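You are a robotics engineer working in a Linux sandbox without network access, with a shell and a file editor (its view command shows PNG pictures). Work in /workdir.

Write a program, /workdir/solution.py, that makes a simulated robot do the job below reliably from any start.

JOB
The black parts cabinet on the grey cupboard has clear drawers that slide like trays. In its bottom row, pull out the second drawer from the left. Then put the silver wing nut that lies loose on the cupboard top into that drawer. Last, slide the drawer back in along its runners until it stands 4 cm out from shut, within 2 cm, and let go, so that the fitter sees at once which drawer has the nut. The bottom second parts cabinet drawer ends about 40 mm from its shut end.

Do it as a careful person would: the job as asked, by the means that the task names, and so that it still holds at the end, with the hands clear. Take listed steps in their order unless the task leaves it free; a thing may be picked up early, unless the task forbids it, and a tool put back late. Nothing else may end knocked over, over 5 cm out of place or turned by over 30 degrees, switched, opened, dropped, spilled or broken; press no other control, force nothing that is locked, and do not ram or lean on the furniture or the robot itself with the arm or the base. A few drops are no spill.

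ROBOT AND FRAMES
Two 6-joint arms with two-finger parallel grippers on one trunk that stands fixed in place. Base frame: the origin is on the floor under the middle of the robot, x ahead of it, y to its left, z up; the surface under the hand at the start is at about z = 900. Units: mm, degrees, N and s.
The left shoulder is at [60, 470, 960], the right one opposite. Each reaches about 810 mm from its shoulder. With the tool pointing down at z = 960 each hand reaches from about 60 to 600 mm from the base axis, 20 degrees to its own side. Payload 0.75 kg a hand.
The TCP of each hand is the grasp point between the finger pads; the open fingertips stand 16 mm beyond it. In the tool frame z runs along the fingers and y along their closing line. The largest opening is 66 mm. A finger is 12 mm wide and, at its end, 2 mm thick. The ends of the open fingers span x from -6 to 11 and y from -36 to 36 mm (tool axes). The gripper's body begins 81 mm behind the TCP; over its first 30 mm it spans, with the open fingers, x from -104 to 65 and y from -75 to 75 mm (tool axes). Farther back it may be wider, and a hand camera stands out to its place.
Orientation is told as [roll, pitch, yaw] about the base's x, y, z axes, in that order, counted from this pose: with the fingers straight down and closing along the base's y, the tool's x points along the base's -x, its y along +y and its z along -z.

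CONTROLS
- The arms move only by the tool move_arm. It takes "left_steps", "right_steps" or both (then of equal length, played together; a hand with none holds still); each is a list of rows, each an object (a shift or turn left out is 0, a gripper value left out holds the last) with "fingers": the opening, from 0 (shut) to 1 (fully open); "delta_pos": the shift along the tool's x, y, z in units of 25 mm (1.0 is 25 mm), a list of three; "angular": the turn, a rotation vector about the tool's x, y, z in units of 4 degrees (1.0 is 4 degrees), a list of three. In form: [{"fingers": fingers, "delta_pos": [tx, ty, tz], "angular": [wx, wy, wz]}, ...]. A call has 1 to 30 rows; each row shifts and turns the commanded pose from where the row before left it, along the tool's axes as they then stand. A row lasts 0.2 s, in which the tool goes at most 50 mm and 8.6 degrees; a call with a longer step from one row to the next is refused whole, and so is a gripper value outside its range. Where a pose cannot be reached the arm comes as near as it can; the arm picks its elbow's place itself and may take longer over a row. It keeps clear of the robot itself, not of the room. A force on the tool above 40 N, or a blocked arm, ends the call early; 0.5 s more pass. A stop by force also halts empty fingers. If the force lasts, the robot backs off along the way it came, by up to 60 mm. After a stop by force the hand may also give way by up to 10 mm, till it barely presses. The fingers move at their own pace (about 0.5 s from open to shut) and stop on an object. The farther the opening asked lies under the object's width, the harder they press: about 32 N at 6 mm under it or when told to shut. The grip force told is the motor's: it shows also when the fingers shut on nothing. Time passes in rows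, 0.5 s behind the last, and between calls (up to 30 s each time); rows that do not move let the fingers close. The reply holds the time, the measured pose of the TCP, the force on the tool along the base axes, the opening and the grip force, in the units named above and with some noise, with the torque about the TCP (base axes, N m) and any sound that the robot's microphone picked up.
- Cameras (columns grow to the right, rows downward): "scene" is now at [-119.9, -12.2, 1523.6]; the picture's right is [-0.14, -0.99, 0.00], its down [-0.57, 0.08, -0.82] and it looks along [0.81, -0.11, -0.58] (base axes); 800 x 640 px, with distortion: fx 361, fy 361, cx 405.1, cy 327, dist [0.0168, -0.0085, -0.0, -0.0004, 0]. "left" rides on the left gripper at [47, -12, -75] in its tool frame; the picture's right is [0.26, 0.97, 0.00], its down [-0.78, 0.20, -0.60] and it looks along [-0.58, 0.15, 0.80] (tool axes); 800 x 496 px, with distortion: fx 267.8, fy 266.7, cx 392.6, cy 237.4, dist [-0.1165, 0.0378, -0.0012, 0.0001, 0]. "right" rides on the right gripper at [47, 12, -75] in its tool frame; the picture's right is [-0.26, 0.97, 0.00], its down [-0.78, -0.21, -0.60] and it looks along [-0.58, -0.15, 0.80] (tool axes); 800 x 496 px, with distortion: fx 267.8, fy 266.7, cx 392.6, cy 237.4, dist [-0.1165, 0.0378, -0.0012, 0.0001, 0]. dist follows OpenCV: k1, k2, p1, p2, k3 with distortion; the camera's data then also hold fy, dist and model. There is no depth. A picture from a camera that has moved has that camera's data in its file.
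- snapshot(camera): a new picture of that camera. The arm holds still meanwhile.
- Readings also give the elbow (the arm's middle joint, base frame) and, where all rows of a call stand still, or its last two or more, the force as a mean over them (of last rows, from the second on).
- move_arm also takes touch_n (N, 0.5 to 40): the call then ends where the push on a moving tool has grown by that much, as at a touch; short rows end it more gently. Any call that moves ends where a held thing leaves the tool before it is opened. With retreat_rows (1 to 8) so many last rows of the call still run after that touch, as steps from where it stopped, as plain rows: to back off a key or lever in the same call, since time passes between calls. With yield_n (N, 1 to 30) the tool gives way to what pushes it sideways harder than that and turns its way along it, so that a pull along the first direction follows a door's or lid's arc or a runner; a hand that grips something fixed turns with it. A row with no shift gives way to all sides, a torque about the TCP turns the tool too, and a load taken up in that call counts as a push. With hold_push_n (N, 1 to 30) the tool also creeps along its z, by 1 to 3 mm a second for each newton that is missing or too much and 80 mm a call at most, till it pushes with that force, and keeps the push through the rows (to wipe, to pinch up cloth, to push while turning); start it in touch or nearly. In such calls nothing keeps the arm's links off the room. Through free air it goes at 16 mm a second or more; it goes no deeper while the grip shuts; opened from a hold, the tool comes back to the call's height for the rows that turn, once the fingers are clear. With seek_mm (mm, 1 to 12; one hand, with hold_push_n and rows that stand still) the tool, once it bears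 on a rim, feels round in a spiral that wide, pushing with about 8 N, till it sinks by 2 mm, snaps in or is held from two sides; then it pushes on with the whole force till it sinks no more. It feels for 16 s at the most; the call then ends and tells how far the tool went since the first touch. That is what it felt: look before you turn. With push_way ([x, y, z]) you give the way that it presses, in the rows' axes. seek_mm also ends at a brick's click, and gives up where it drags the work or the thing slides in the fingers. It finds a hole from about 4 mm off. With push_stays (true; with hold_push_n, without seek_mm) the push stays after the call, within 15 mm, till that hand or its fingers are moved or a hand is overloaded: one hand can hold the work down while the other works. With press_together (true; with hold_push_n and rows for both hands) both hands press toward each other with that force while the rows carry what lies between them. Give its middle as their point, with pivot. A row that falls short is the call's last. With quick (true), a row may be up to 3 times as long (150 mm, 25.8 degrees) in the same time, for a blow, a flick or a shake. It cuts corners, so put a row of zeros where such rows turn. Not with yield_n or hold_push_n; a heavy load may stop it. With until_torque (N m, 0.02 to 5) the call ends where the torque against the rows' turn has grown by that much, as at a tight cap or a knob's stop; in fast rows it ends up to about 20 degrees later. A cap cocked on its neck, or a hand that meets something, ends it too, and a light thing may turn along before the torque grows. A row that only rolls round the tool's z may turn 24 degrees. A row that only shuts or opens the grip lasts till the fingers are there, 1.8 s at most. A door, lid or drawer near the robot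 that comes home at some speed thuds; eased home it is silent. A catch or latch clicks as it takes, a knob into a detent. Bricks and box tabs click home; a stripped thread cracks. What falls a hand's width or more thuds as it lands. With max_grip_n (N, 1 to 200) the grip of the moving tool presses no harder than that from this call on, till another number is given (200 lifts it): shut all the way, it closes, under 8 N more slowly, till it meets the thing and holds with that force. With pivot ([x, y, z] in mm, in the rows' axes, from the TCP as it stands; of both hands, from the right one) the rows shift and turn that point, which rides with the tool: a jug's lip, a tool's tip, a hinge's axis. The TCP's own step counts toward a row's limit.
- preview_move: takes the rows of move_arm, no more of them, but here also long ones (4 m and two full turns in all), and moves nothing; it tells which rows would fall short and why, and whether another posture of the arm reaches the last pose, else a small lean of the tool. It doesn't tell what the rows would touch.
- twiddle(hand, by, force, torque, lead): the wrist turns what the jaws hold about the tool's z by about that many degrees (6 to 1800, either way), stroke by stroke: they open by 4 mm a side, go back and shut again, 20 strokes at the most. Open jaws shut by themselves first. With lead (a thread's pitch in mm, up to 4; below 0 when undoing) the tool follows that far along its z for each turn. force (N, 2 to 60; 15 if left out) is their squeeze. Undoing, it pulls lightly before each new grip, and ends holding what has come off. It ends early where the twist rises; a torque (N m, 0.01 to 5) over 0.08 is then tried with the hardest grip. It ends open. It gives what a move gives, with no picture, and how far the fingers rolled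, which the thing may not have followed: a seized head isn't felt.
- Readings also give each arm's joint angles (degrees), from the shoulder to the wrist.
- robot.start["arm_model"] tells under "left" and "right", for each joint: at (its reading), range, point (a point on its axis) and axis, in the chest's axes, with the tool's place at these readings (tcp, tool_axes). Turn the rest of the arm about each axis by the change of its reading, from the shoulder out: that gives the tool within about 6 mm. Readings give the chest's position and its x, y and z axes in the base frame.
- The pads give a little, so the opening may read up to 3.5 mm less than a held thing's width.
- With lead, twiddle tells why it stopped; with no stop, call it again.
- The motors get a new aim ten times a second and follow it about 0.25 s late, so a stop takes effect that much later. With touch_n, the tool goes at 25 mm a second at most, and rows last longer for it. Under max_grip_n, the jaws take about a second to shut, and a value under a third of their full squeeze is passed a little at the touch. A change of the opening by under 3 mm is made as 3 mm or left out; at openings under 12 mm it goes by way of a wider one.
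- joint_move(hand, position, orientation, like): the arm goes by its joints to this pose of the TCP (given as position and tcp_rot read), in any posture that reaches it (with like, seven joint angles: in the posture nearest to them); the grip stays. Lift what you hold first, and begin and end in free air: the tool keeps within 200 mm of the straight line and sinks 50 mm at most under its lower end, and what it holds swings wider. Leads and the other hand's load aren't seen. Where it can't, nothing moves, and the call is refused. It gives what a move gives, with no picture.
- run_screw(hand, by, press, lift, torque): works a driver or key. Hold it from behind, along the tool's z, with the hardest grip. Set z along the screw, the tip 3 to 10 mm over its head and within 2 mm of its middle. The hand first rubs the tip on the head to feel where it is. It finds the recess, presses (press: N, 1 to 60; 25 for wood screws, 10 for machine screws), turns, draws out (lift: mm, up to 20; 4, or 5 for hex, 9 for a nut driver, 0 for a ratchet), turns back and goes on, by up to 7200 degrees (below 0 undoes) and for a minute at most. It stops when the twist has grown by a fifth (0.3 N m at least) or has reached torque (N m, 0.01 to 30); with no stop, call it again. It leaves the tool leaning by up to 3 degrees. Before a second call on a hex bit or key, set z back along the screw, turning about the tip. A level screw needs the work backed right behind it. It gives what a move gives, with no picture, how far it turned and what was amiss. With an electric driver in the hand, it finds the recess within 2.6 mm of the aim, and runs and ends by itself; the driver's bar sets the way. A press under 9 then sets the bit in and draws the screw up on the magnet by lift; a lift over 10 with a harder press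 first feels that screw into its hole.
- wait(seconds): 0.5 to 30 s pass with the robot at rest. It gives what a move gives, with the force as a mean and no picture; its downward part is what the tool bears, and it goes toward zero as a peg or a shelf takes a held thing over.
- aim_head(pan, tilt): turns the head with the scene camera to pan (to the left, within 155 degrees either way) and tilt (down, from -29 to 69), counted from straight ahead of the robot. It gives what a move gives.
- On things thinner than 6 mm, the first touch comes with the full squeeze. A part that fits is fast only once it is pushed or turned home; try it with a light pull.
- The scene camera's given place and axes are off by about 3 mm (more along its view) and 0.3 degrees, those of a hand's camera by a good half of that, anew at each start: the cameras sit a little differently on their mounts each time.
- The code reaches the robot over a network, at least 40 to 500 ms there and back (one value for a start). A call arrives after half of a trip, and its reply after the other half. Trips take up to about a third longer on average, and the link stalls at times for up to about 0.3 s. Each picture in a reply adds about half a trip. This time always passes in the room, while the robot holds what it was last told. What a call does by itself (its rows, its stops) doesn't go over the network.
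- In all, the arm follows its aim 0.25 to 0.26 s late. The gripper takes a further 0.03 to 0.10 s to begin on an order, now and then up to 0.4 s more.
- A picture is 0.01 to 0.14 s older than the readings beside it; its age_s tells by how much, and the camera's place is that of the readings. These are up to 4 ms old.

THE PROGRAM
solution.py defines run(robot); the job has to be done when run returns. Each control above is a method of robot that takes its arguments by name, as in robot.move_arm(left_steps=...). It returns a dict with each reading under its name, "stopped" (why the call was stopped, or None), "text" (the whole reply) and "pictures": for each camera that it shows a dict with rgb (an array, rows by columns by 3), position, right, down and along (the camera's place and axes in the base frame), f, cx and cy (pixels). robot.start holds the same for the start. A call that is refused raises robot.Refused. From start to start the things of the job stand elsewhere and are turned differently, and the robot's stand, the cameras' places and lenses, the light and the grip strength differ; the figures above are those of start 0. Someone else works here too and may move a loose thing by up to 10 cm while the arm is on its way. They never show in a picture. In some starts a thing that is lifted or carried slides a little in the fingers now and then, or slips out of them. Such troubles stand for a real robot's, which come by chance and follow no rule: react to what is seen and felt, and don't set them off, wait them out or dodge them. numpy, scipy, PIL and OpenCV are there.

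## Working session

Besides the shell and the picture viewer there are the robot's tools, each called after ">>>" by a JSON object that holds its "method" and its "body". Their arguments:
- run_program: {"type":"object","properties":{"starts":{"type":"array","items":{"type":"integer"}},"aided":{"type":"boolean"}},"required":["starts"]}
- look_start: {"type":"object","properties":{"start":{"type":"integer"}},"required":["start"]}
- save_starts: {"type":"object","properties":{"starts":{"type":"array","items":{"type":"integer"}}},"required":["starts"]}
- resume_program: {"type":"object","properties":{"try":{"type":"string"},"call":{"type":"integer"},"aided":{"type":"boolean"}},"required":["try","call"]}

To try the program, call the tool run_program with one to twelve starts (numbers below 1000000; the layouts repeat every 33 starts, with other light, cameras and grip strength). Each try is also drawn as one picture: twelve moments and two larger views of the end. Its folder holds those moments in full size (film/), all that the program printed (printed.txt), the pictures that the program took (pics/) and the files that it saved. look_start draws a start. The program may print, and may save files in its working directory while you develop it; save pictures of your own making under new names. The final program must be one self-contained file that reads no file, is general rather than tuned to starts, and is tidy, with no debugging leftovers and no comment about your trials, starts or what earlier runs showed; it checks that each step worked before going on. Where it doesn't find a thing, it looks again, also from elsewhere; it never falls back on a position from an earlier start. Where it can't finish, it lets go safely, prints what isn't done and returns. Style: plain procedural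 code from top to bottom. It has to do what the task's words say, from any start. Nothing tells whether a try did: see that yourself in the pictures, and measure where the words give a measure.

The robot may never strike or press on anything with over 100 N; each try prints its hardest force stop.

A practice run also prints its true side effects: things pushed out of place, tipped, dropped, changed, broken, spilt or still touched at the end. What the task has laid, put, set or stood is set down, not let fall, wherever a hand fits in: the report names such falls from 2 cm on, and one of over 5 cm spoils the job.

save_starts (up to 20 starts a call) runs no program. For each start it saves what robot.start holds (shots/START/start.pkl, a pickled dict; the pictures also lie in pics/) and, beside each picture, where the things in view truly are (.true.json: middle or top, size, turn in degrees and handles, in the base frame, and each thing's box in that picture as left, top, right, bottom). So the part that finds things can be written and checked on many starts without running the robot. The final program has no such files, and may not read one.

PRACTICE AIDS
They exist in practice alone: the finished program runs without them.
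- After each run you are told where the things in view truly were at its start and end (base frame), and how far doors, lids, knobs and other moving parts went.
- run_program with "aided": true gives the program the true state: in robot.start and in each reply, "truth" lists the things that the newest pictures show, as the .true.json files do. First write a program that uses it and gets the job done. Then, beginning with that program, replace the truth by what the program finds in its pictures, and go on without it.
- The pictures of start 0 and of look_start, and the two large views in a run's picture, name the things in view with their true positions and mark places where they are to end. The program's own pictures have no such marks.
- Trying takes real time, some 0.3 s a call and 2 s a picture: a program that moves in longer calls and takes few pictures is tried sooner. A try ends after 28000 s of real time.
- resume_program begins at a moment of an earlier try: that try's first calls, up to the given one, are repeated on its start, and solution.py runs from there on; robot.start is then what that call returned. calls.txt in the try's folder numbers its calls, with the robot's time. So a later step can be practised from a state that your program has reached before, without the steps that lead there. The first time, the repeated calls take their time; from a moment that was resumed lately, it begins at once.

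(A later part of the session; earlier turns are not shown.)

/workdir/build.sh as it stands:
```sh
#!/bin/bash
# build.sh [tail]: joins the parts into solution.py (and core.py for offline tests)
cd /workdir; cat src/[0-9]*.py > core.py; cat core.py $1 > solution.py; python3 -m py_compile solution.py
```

```bash
cd /workdir && cat src/30_see.py src/40_nut.py src/50_drawer.py src/60_plan.py
```

```text
# ---------------------------------------------------------------- cameras

def picture_axes(picture):
    """The picture's right, down and along as the rows of a true rotation."""
    u, _, v = np.linalg.svd([picture["right"], picture["down"], picture["along"]])
    return u @ v


def take_view(job, camera):
    """A new picture in grey, with its lens and with its camera's pose as read."""
    picture = job["robot"].snapshot(camera=camera)["pictures"][camera]
    place, axes = in_site(job, np.array(picture["position"]), picture_axes(picture).T)
    grey = cv2.cvtColor(np.asarray(picture["rgb"], np.uint8), cv2.COLOR_RGB2GRAY).astype(np.float32)
    return dict(picture, grey=grey, shown=np.ones_like(grey), place=place, axes=axes.T)


def project(view, seen):
    """Pixels of points that are given in the camera's own axes; far out if they can't be in view."""
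    depth = np.maximum(seen[..., 2], 1e-3)
    x, y = np.clip(seen[..., 0] / depth, -3, 3), np.clip(seen[..., 1] / depth, -3, 3)
    k1, k2, p1, p2, k3 = view["dist"]
    r = x * x + y * y
    radial = 1 + r * (k1 + r * (k2 + r * k3))
    u = view["f"] * (x * radial + 2 * p1 * x * y + p2 * (r + 2 * x * x)) + view["cx"]
    v = view["fy"] * (y * radial + p1 * (r + 2 * y * y) + 2 * p2 * x * y) + view["cy"]
    return np.where((r < 6)[..., None], np.stack([u, v], -1), -100).astype(np.float32)


def sample(view, image, seen):
    """The image's values at points in the camera's own axes; 0 where they are out of view."""
    pixels = project(view, seen).reshape(-1, seen.shape[-2], 2)
    return cv2.remap(image, pixels, None, cv2.INTER_LINEAR).reshape(seen.shape[:-1])


def to_camera(view, points):
    return (points - view["place"]) @ view["axes"].T


# ---------------------------------------------------------------- the cabinet's black grid

def grid_marks():
    """Points on the middle lines of the cabinet's bars, the way across each bar, and its width."""
    marks = [(0, y, z + t * ROW, 0, 1, 0, 12.5 if y in UPRIGHTS[[0, -1]] else 8)
             for y in UPRIGHTS for z in SHELVES[:-1] for t in (0.2, 0.4, 0.6, 0.8)]
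    marks += [(0, y + t * COLUMN, z, 0, 0, 1, 8.5)
              for z in SHELVES for y in UPRIGHTS[1:] for t in (0.16, 0.33, 0.5, 0.67, 0.84)]
    marks = np.array(marks)
    return marks[:, :3], marks[:, 3:6], marks[:, 6]


def find_bars(view, reach):
    """Which marks have a dark bar within reach, and where its middle is on the cabinet's front."""
    marks, across, width = grid_marks()
    steps = np.arange(-reach - 12, reach + 12.1, 0.25)
    lines = marks[:, None] + steps[:, None] * across[:, None]
    along = np.cross(across, (1, 0, 0))[:, None]
    shade = np.mean([sample(view, view["grey"], to_camera(view, lines + s * along)) for s in (-3, 0, 3)], 0)
    slope = gaussian_filter1d(shade, 2.5, axis=1, order=1)
    best, middle, half = np.zeros((3, len(marks)))
    for span in range(22, 61):
        centres = (steps[:-span] + steps[span:]) / 2
        edges = np.maximum(-slope[:, :-span], 0) * np.maximum(slope[:, span:], 0)
        edges *= (np.abs(centres) <= reach) * (np.abs(span / 4 - width) <= 2.5)[:, None]
        better = edges.max(1) > best
        best[better], middle[better], half[better] = edges.max(1)[better], centres[edges.argmax(1)][better], span / 8
    off = steps - middle[:, None]

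    def mean_shade(where):
        return (shade * where).sum(1) / np.maximum(where.sum(1), 1)

    dark = mean_shade(np.abs(off) < half[:, None] - 1)
    beside = np.minimum(*(mean_shade(np.abs(side * off - half[:, None] - 2.5) < 1.5) for side in (-1, 1)))
    found = (shade.min(1) > 0) & (beside > 1.35 * dark + 8) & (np.abs(middle) < reach - 0.1)
    return found, marks + middle[:, None] * across


def fit_grid(view, camera_of, first, expected, doubt):
    """Fits the state that gives the camera's pose to the bars; returns it, its doubt and the marks that agree."""
    marks, across, _ = grid_marks()
    state, prior = first.copy(), np.linalg.inv(doubt)
    for reach in (10, 6, 4, 3):
        place, axes = camera_of(state)
        found, middles = find_bars(dict(view, place=place, axes=axes), reach)
        rays = (middles[found] - place) @ axes.T
        noise = np.hypot(0.7, 0.4 * length(rays) / view["f"])

        def misfit(trial):
            place, axes = camera_of(trial)
            ways = rays @ axes
            return ((place - ways * place[0] / ways[:, :1] - marks[found]) * across[found]).sum(1) / noise

        slopes = np.array([(misfit(state + 0.01 * d) - misfit(state)) / 0.01 for d in np.eye(len(state))])
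        for _ in range(6):
            miss = misfit(state)
            weight = 0.2 / (1 + (miss / (reach / 2)) ** 2)
            knowledge = prior + (slopes * weight) @ slopes.T
            state -= np.linalg.solve(knowledge, prior @ (state - expected) + slopes @ (weight * miss))
    return state, np.linalg.inv(knowledge), int((np.abs(misfit(state)) < 2).sum())


def search_cabinet(view):
    """The cabinet's rough x, y, z and turn in the base frame, from a view of the head camera."""
    shade = np.log(cv2.GaussianBlur(view["grey"], (0, 0), 0.8) + 8)
    thin_dark = np.minimum(cv2.morphologyEx(shade, cv2.MORPH_BLACKHAT, np.ones((9, 9), np.uint8)), 0.6)
    heights = TOP_HEIGHT + np.concatenate([SHELVES, SHELVES[:-1] + 0.3 * ROW, SHELVES[:-1] + 0.7 * ROW])
    sideways, bars = np.arange(-900, 900, 3.0), np.round((UPRIGHTS[::-1] - UPRIGHTS[-1]) / 3).astype(int)
    whole, upright = np.full(bars[-1] + 1, 1 / bars[-1]), np.zeros(bars[-1] + 1)
    upright[bars] = 1 / len(bars)
    best = -np.inf, None
    for yaw, distance in itertools.product(np.arange(-30, 31, 3), np.arange(350, 900, 5)):
        line = np.stack([np.full_like(sideways, distance), sideways, 0 * sideways], -1) @ turn("z", yaw).T
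        dark = sample(view, thin_dark, to_camera(view, line + heights[:, None, None] * UP))
        on_shelves, between = dark[:5].mean(0), dark[5:].mean(0)
        score = np.correlate(on_shelves - 2 * between, whole) + np.correlate(between, upright)
        if score.max() > best[0]:
            origin = line[score.argmax()] + turn("z", yaw) @ (0, -UPRIGHTS[-1], TOP_HEIGHT)
            best = score.max(), np.append(origin, yaw)
    return best[1]


def locate_cabinet(view):
    """The cabinet's x, y, z and turn in the base frame, or None."""
    def camera_of(state):
        return (view["place"] - state[:3]) @ turn("z", state[3]), view["axes"] @ turn("z", state[3])

    rough = search_cabinet(view)
    state, _, agreeing = fit_grid(view, camera_of, rough, rough, np.diag([20.0, 20.0, 2.0, 4.0]) ** 2)
    place, axes = camera_of(state)
    found, _ = find_bars(dict(view, place=place, axes=axes), 4)
    marks = grid_marks()[0]
    leftmost = found[marks[:, 1] > UPRIGHTS[1] + 1].mean()
    return state if agreeing > 0.55 * len(marks) and leftmost > 0.4 else None


def look(job, arm):
    """A view from a hand, posed by the cabinet's grid where that shows; it also mends the arm's error."""
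    view = take_view(job, arm["name"])
    tool = view["axes"].T @ arm["camera_axes"]
    q = inverse(job, arm, view["place"] - tool @ arm["camera_place"], tool)

    def camera_of(error):
        tcp, axes = true_pose(job, arm, q, error)
        return tcp + axes @ arm["camera_place"], arm["camera_axes"] @ np.swapaxes(axes, -1, -2)

    moved = length(q - arm.get("looked_from", q))
    arm["looked_from"] = q
    arm["doubt"] = arm["doubt"] + np.diag(ERROR_DRIFT ** 2) * min(0.3 + moved / 20, 3)
    trials = np.random.default_rng(0).multivariate_normal(arm["error"], 1.5 * arm["doubt"], 3000)
    marks, across, _ = grid_marks()
    places, axes = camera_of(trials)
    shade = cv2.GaussianBlur(np.log(view["grey"] + 8), (0, 0), 1.5)
    on, one_side, other_side = (sample(view, shade, (marks + s * across - places[:, None]) @ np.swapaxes(axes, 1, 2))
                                for s in (0, -10, 10))
    score = (np.clip(np.minimum(one_side, other_side) - on, 0, 0.6) * (on > 1)).sum(1)
    fits = [fit_grid(view, camera_of, first, arm["error"], arm["doubt"]) for first in trials[np.argsort(-score)[:3]]]
    error, doubt, agreeing = max(fits, key=lambda fit: fit[2])
    if agreeing >= 25:
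        arm["error"], arm["doubt"], arm["placed"] = error, doubt, True
    view["place"], view["axes"] = camera_of(arm["error"])
    fingers = hand_points(finger_gap(job, arm))[0] + TIP
    for finger in np.split(fingers[fingers[:, 2] > -52], 2):
        outline = cv2.convexHull(project(view, (finger - arm["camera_place"]) @ arm["camera_axes"].T).astype(np.int32))
        cv2.fillConvexPoly(view["shown"], outline, 0)
    view["shown"] = cv2.erode(view["shown"], np.ones((15, 15)))
    return view


# ---------------------------------------------------------------- the wing nut

def nut_points():
    """Points that fill the upright nut, from the middle of its hub; the wings lie along x."""
    x, y, z = np.mgrid[-19:19.1:0.7, -6.3:6.4:0.7, -5:14.1:0.7].reshape(3, -1)
    along, across = 0.76 * (np.abs(x) - 11.3) + 0.65 * (z - 6.5), 0.76 * (z - 6.5) - 0.65 * (np.abs(x) - 11.3)
    wings = ((along / 10) ** 2 + (across / 4) ** 2 < 1) & (np.abs(y) < 1)
    return np.stack([x, y, z], -1)[wings | (np.hypot(x, y) < 6.2) & (z < 5)]


def detail(view, seen, grain):
    """How busy the picture is at a grid of points, from 0 to 1; grain is a pixel's size in that grid."""
    shade = np.log(sample(view, view["grey"], seen) + 8)
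    shade = cv2.GaussianBlur(shade, (0, 0), max(0.6, 0.5 * grain))
    slope = np.hypot(*np.gradient(shade)) * max(1.0, grain)
    shown = cv2.erode(sample(view, view["shown"], seen), np.ones((5, 5))) > 0.99
    if not shown.any():
        return np.zeros_like(shade)
    return (np.clip((slope - 2 * np.median(slope[shown])) / 0.09, 0, 1) * shown).astype(np.float32)


def without_lines(busy, cell):
    """Takes edges and seams out: what goes on straight to both sides, farther than the nut is long."""
    near, far = int(20 / cell), int(44 / cell)
    lines = np.zeros_like(busy)
    for angle in np.radians(np.arange(0, 180, 5)):
        ray = np.zeros((2 * far + 1, 2 * far + 1), np.float32)
        ray[tuple(np.round(far + np.outer([np.sin(angle), np.cos(angle)], np.arange(near, far))).astype(int))] = 1
        ahead, behind = (cv2.filter2D(busy, -1, side / side.sum()) for side in (ray, ray[::-1, ::-1]))
        lines = np.maximum(lines, np.minimum(ahead, behind))
    return np.maximum(busy - lines, 0)


def match_nut(view, near):
    """The best fit of the nut's shape, upright or on its side, near a place; unlike a stain, it has glints."""
    ray = near - view["place"]
    across = np.cross(ray, UP) / length(np.cross(ray, UP))
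    plane = np.array([np.cross(ray, across) / length(ray), across])
    steps = np.arange(-80.0, 81.0)
    grain = length(ray) / view["f"]
    seen = to_camera(view, near + steps[:, None, None] * plane[0] + steps[:, None] * plane[1])
    middle = np.s_[32:-32, 32:-32]
    busy = without_lines(detail(view, seen, grain), 1.0)[middle]
    shade = np.log(sample(view, view["grey"], seen[middle]) + 8)
    solid, best = nut_points(), {"score": 0.0}
    for lean, yaws in ((0, range(0, 180, 6)), (105, range(0, 360, 12))):
        for yaw in yaws:
            points = solid @ turn("xz", (lean, yaw)).T
            points = points @ plane.T / (1 + points @ ray / (ray @ ray))[:, None]
            shape = np.zeros((69, 69), np.float32)
            shape[tuple(np.round(np.clip(points, -34, 34) + 34).astype(int).T)] = 1
            shape = np.minimum(1.6 * cv2.GaussianBlur(shape, (0, 0), max(1.0, 0.7 * grain)), 1)
            _, score, _, (column, row) = cv2.minMaxLoc(cv2.matchTemplate(busy, shape, cv2.TM_CCOEFF_NORMED))
            under = np.s_[row:row + 69, column:column + 69]
            strength, contrast = (busy[under] * shape).sum() / shape.sum(), np.ptp(shade[under][shape > 0.5])
            score *= min(1.0, strength / 0.55) * min(1.0, contrast / 0.75) * (0.93 if lean else 1.0)
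            if score > best["score"]:
                way = ray + (np.array([row, column]) - 14) @ plane
                best = {"score": score, "place": view["place"] + way * ray[2] / way[2], "yaw": yaw}
    return best


def spot_nut(view, low, high, least, floor=0.0):
    """The nut, if it shows well enough between two corners (x, y) of a level floor."""
    places = np.stack(np.meshgrid(np.arange(low[0] - 30, high[0] + 30, 1.5), np.arange(low[1] - 30, high[1] + 30, 1.5),
                                  floor + 8, indexing="ij"), -1)[:, :, 0]
    grain = length(places.mean((0, 1)) - view["place"]) / view["f"] / 1.5
    busy = without_lines(detail(view, to_camera(view, places), grain), 1.5)
    lone = cv2.GaussianBlur(busy, (0, 0), 5) - 2 * cv2.GaussianBlur(busy, (0, 0), 15)
    lone *= ((places[..., :2] >= low) & (places[..., :2] <= high)).all(-1)
    peaks = (lone == cv2.dilate(lone, np.ones((15, 15)))) & (lone > 0.02)
    likely = places[peaks][np.argsort(-lone[peaks])[:6]]
    nuts = [nut for place in likely if (nut := match_nut(view, place - 3 * UP))["score"] > least]
    nuts = [nut for nut in nuts if length(np.clip(nut["place"][:2], low, high) - nut["place"][:2]) < 3]
    return max(nuts, key=lambda nut: nut["score"], default=None)


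def hide(view, points):
    """Leaves what lies within some points out of a view, so that its edges aren't taken for the nut's."""
    pixels = project(view, to_camera(view, points))
    pixels = pixels[pixels[:, 0] != -100]
    if len(pixels):
        cv2.fillConvexPoly(view["shown"], cv2.convexHull(pixels.astype(np.int32)), 0)


def hide_furniture(job, view):
    for low, high in furniture(job["out"]):
        hide(view, box_points(np.maximum(low, (-999, -999, 2)), high, 10))
    return view


# ---------------------------------------------------------------- finding the cabinet

def aim_head(job, place):
    """Turns the head toward a place."""
    x, y, z = job["origin"] + job["axes"] @ place - job["head"]
    pan, tilt = np.degrees([np.arctan2(y, x), np.arctan2(-z, np.hypot(x, y))])
    job["reply"] = job["robot"].aim_head(pan=float(pan), tilt=float(min(tilt, 65)))


def find_cabinet(job):
    """Sets the cabinet's frame, with both arms drawn out of the head camera's way."""
    for aside, ahead in itertools.product((0, 160), (0, -400, 400)):
        for arm in job["arms"]:
            if ahead == 0:
                move_straight(job, arm, *rest_pose(job, arm, aside), step=30)
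        aim_head(job, np.array([560.0, ahead, 1000.0]))
        found = locate_cabinet(take_view(job, "scene"))
        if found is not None:
            job["origin"], job["axes"] = found[:3], turn("z", found[3])
            return
    raise GiveUp("the parts cabinet was not found")


def take_bearings(job, arm):
    """Shows the cabinet to a hand that hasn't seen it yet, to learn the error of that arm's readings."""
    shoulder = in_site(job, arm["shoulder"], POINT_DOWN)[0]
    for back, height, pitch in ((210, 150, -45), (250, 190, -55), (170, 130, -55)):
        if arm["placed"]:
            return
        tip = np.array([-back, np.clip(shoulder[1], -150, 50), height])
        yaw = np.degrees(np.arctan2(tip[1] - shoulder[1], tip[0] - shoulder[0])) / 2
        travel(job, arm, tip, turn("yz", (pitch, yaw)) @ POINT_DOWN, FULL_GAP)
        look(job, arm)
    if not arm["placed"]:
        raise GiveUp(f"the {arm['name']} hand's camera doesn't find the cabinet")


# ---------------------------------------------------------------- the drawer

def tab_grip(out):
    """Where the fingertips are when they hold the tab of a drawer that stands so far out."""
    return np.array([TAB_X + 8 - out, 0, TAB_Z - 2])


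def holds_tab(gap):
    return TAB_WIDTH - 6 < gap < TAB_WIDTH + 4


def take_tab(job, arm):
    """Shuts the fingers on both ends of the drawer's tab, feeling farther in for it; tells whether they hold it."""
    ahead = tab_grip(job["out"]) - (24, 0, 0)
    travel(job, arm, ahead + (-26, 0, 20), TAB_AXES, FULL_GAP)
    for _ in range(4):
        look(job, arm)
        if length(tip_pose(job, arm)[0] - ahead) < 2.5:
            break
        settle(job, arm, ahead, TAB_AXES)
    settle(job, arm, tab_grip(job["out"] + 6), TAB_AXES, step=6)
    for out in np.arange(job["out"], max(job["out"] - 40, -7), -6):
        nudge(job, arm, tab_grip(out), TAB_AXES)
        if holds_tab(set_fingers(job, arm, TAB_WIDTH - 15)):
            return True
        set_fingers(job, arm, FULL_GAP)
        job["out"] = max(out, 0)
    return False


def slide_drawer(job, goal):
    """Slides the drawer by its tab till it stands so far out, and lets go."""
    stroke = np.array([tab_grip(0), tab_grip(PULLED_OUT + 50)])
    arm = max(job["arms"], key=lambda arm: joint_room(joints_for(job, arm, stroke, TAB_AXES)).min())
    work_with(job, arm)
    for _ in range(4):
        held = take_tab(job, arm)
        for step in (7, 3):
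            to_go = tab_grip(goal)[0] - tip_pose(job, arm)[0][0]
            if held and abs(to_go) > 1.5:
                shift_hand(job, arm, (to_go, 0, 0), step)
                look(job, arm)
                held = holds_tab(finger_gap(job, arm))
                if held:
                    job["out"] = min(tab_grip(0)[0] - tip_pose(job, arm)[0][0], PULLED_OUT)
        set_fingers(job, arm, FULL_GAP)
        shift_hand(job, arm, (-35, 0, 12), 12)
        if held and abs(job["out"] - goal) < 8:
            return
    raise GiveUp(f"the drawer could not be slid to {goal:.0f} mm out")


def is_pulled_out(job):
    return job["out"] > PULLED_OUT - 15


def work_with(job, arm):
    """Gets the other arm out of the way and this one ready."""
    for other in job["arms"]:
        if other is not arm:
            park(job, other)
    take_bearings(job, arm)


# ---------------------------------------------------------------- choosing poses
# A pose is a row: the fingertips' x, y and z, then the hand's roll, pitch and yaw.

def pose_axes(poses):
    return turn("xyz", poses[..., 3:6]) @ POINT_DOWN


def cheapest(low, high, cost):
    """The row between two limits that costs least, by narrowing random draws; None if none will do."""
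    random, span = np.random.default_rng(0), np.subtract(high, low)
    rows = random.uniform(low, high, (900, len(span)))
    for spread in (0.1, 0.05, 0.025, 0.012):
        good = rows[np.argsort(cost(rows))[:16]]
        others = np.repeat(good, 10, 0) + spread * span * random.normal(size=(160, len(span)))
        rows = np.concatenate([good, np.clip(others, low, high)])
    costs = cost(rows)
    return {"pose": rows[costs.argmin()], "cost": costs.min()} if costs.min() < RULED_OUT else None


def best_plan(job, plan_for, favoured=None):
    """The arm with the cheapest plan, and that plan; twice None if neither has one."""
    plans = [(arm, plan) for arm in job["arms"] if (plan := plan_for(arm))]
    return min(plans, key=lambda choice: choice[1]["cost"] - 4 * (choice[0] is favoured), default=(None, None))


def reach_cost(job, arm, poses):
    """Grows toward the end of the arm's reach, at the pose or on the way down to it."""
    axes = pose_axes(poses)
    room = np.minimum(*(joint_room(joints_for(job, arm, poses[:, :3] + rise * UP, axes)) for rise in (0, 80)))
    return (np.maximum(28 - room, 0) / 8) ** 2 + RULED_OUT * (room < 4)


def room_cost(poses, gap, boxes, wanted):
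    """Grows as the hand has less than the wanted room round it."""
    room = np.minimum(*(clearance(poses[:, :3] + rise * UP, pose_axes(poses), gap, boxes) for rise in (0, 50)))
    return 25 * (np.maximum(wanted - room, 0) / wanted) ** 2 + RULED_OUT * (room < wanted / 5)


def askew(yaw, wings):
    return np.abs((yaw - wings + 90) % 180 - 90)


def grip_cost(poses, wings, gap=NUT_GAP):
    """Least where the fingers close level and across the wings, leaning a little, with the cabinet in view."""
    roll, pitch, yaw = poses[:, 3:6].T
    off = askew(yaw, wings)
    fit = (off / 13) ** 2 + RULED_OUT * (off > 36) if gap == NUT_GAP else 12 + off / 6
    lean = (roll / 5) ** 2 + ((pitch + 15) / 16) ** 2 + (np.minimum(pitch + 33, 0) / 6) ** 2
    return fit + lean + (yaw / 90) ** 2


def plan_pick(job, arm, nut, out):
    """How an arm takes the nut while the drawer stands so far out: across its wings, or else opened wide for them."""
    tip = (*nut["place"][:2], 2)
    boxes = furniture(out) + surroundings(tip[1])
    for gap in (NUT_GAP, WIDE_GAP):
        plan = cheapest((*tip, -15, -48, -180), (*tip, 15, 15, 180), lambda poses: (
            reach_cost(job, arm, poses) + room_cost(poses, gap, boxes, 22) + grip_cost(poses, nut["yaw"], gap)))
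        if plan:
            return dict(plan, gap=gap)
    return None


def plan_look(job, arm, tip):
    """How an arm looks down from a place."""
    return cheapest((*tip, -10, -45, -30), (*tip, 10, -10, 30), lambda poses: (
        reach_cost(job, arm, poses) + room_cost(poses, FULL_GAP, furniture(job["out"]), 22) + grip_cost(poses, 0)))


def plan_into_drawer(job, arm, out):
    """How an arm reaches down to the floor of the open drawer."""
    return cheapest((-80, -18, FLOOR_Z + 4, -14, -44, -8), (-40, 18, FLOOR_Z + 11, 14, -26, 8), lambda poses: (
        reach_cost(job, arm, poses) + 2 * room_cost(poses, RELEASE_GAP, furniture(out, hollow=True), 10)
        + 0.6 * (poses[:, 2] - FLOOR_Z) + (poses[:, 3] / 10) ** 2))


def plan_aside(job, arm, grip, taker):
    """Where an arm stands the nut down again, out of the drawer's way, so that the taker gets it well."""
    roll, pitch = grip["pose"][3:5]

    def cost(rows):
        """A row is the pose that sets the nut down, then the roll, pitch and yaw that take it again."""
        taking = np.concatenate([rows[:, :3], rows[:, 6:]], 1)
        return (reach_cost(job, arm, rows) + room_cost(rows, grip["gap"], furniture(job["out"]), 22)
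                + reach_cost(job, taker, taking) + room_cost(taking, NUT_GAP, furniture(PULLED_OUT), 22)
                + grip_cost(taking, rows[:, 5] + grip["wings"]) + (rows[:, 5] / 90) ** 2
                + ((rows[:, 0] + 205) / 20) ** 2 + 2 * np.exp(-(rows[:, 1] / 50) ** 2))

    return cheapest((-240, -190, 2, roll, pitch, -180, -15, -48, -180),
                    (-185, 110, 2, roll, pitch, 180, 15, 15, 180), cost)
```

```bash
cd /workdir && ./build.sh && cp solution.py final_v4.py && awk 'length>120' solution.py | wc -l && grep -nE 'open\(|truth|debug|pickle|\.save|imwrite' solution.py; wc -l solution.py; python3 -m pyflakes solution.py 2>&1 | head
```

```text
0
1090 solution.py
python3.13: No module named pyflakes
```

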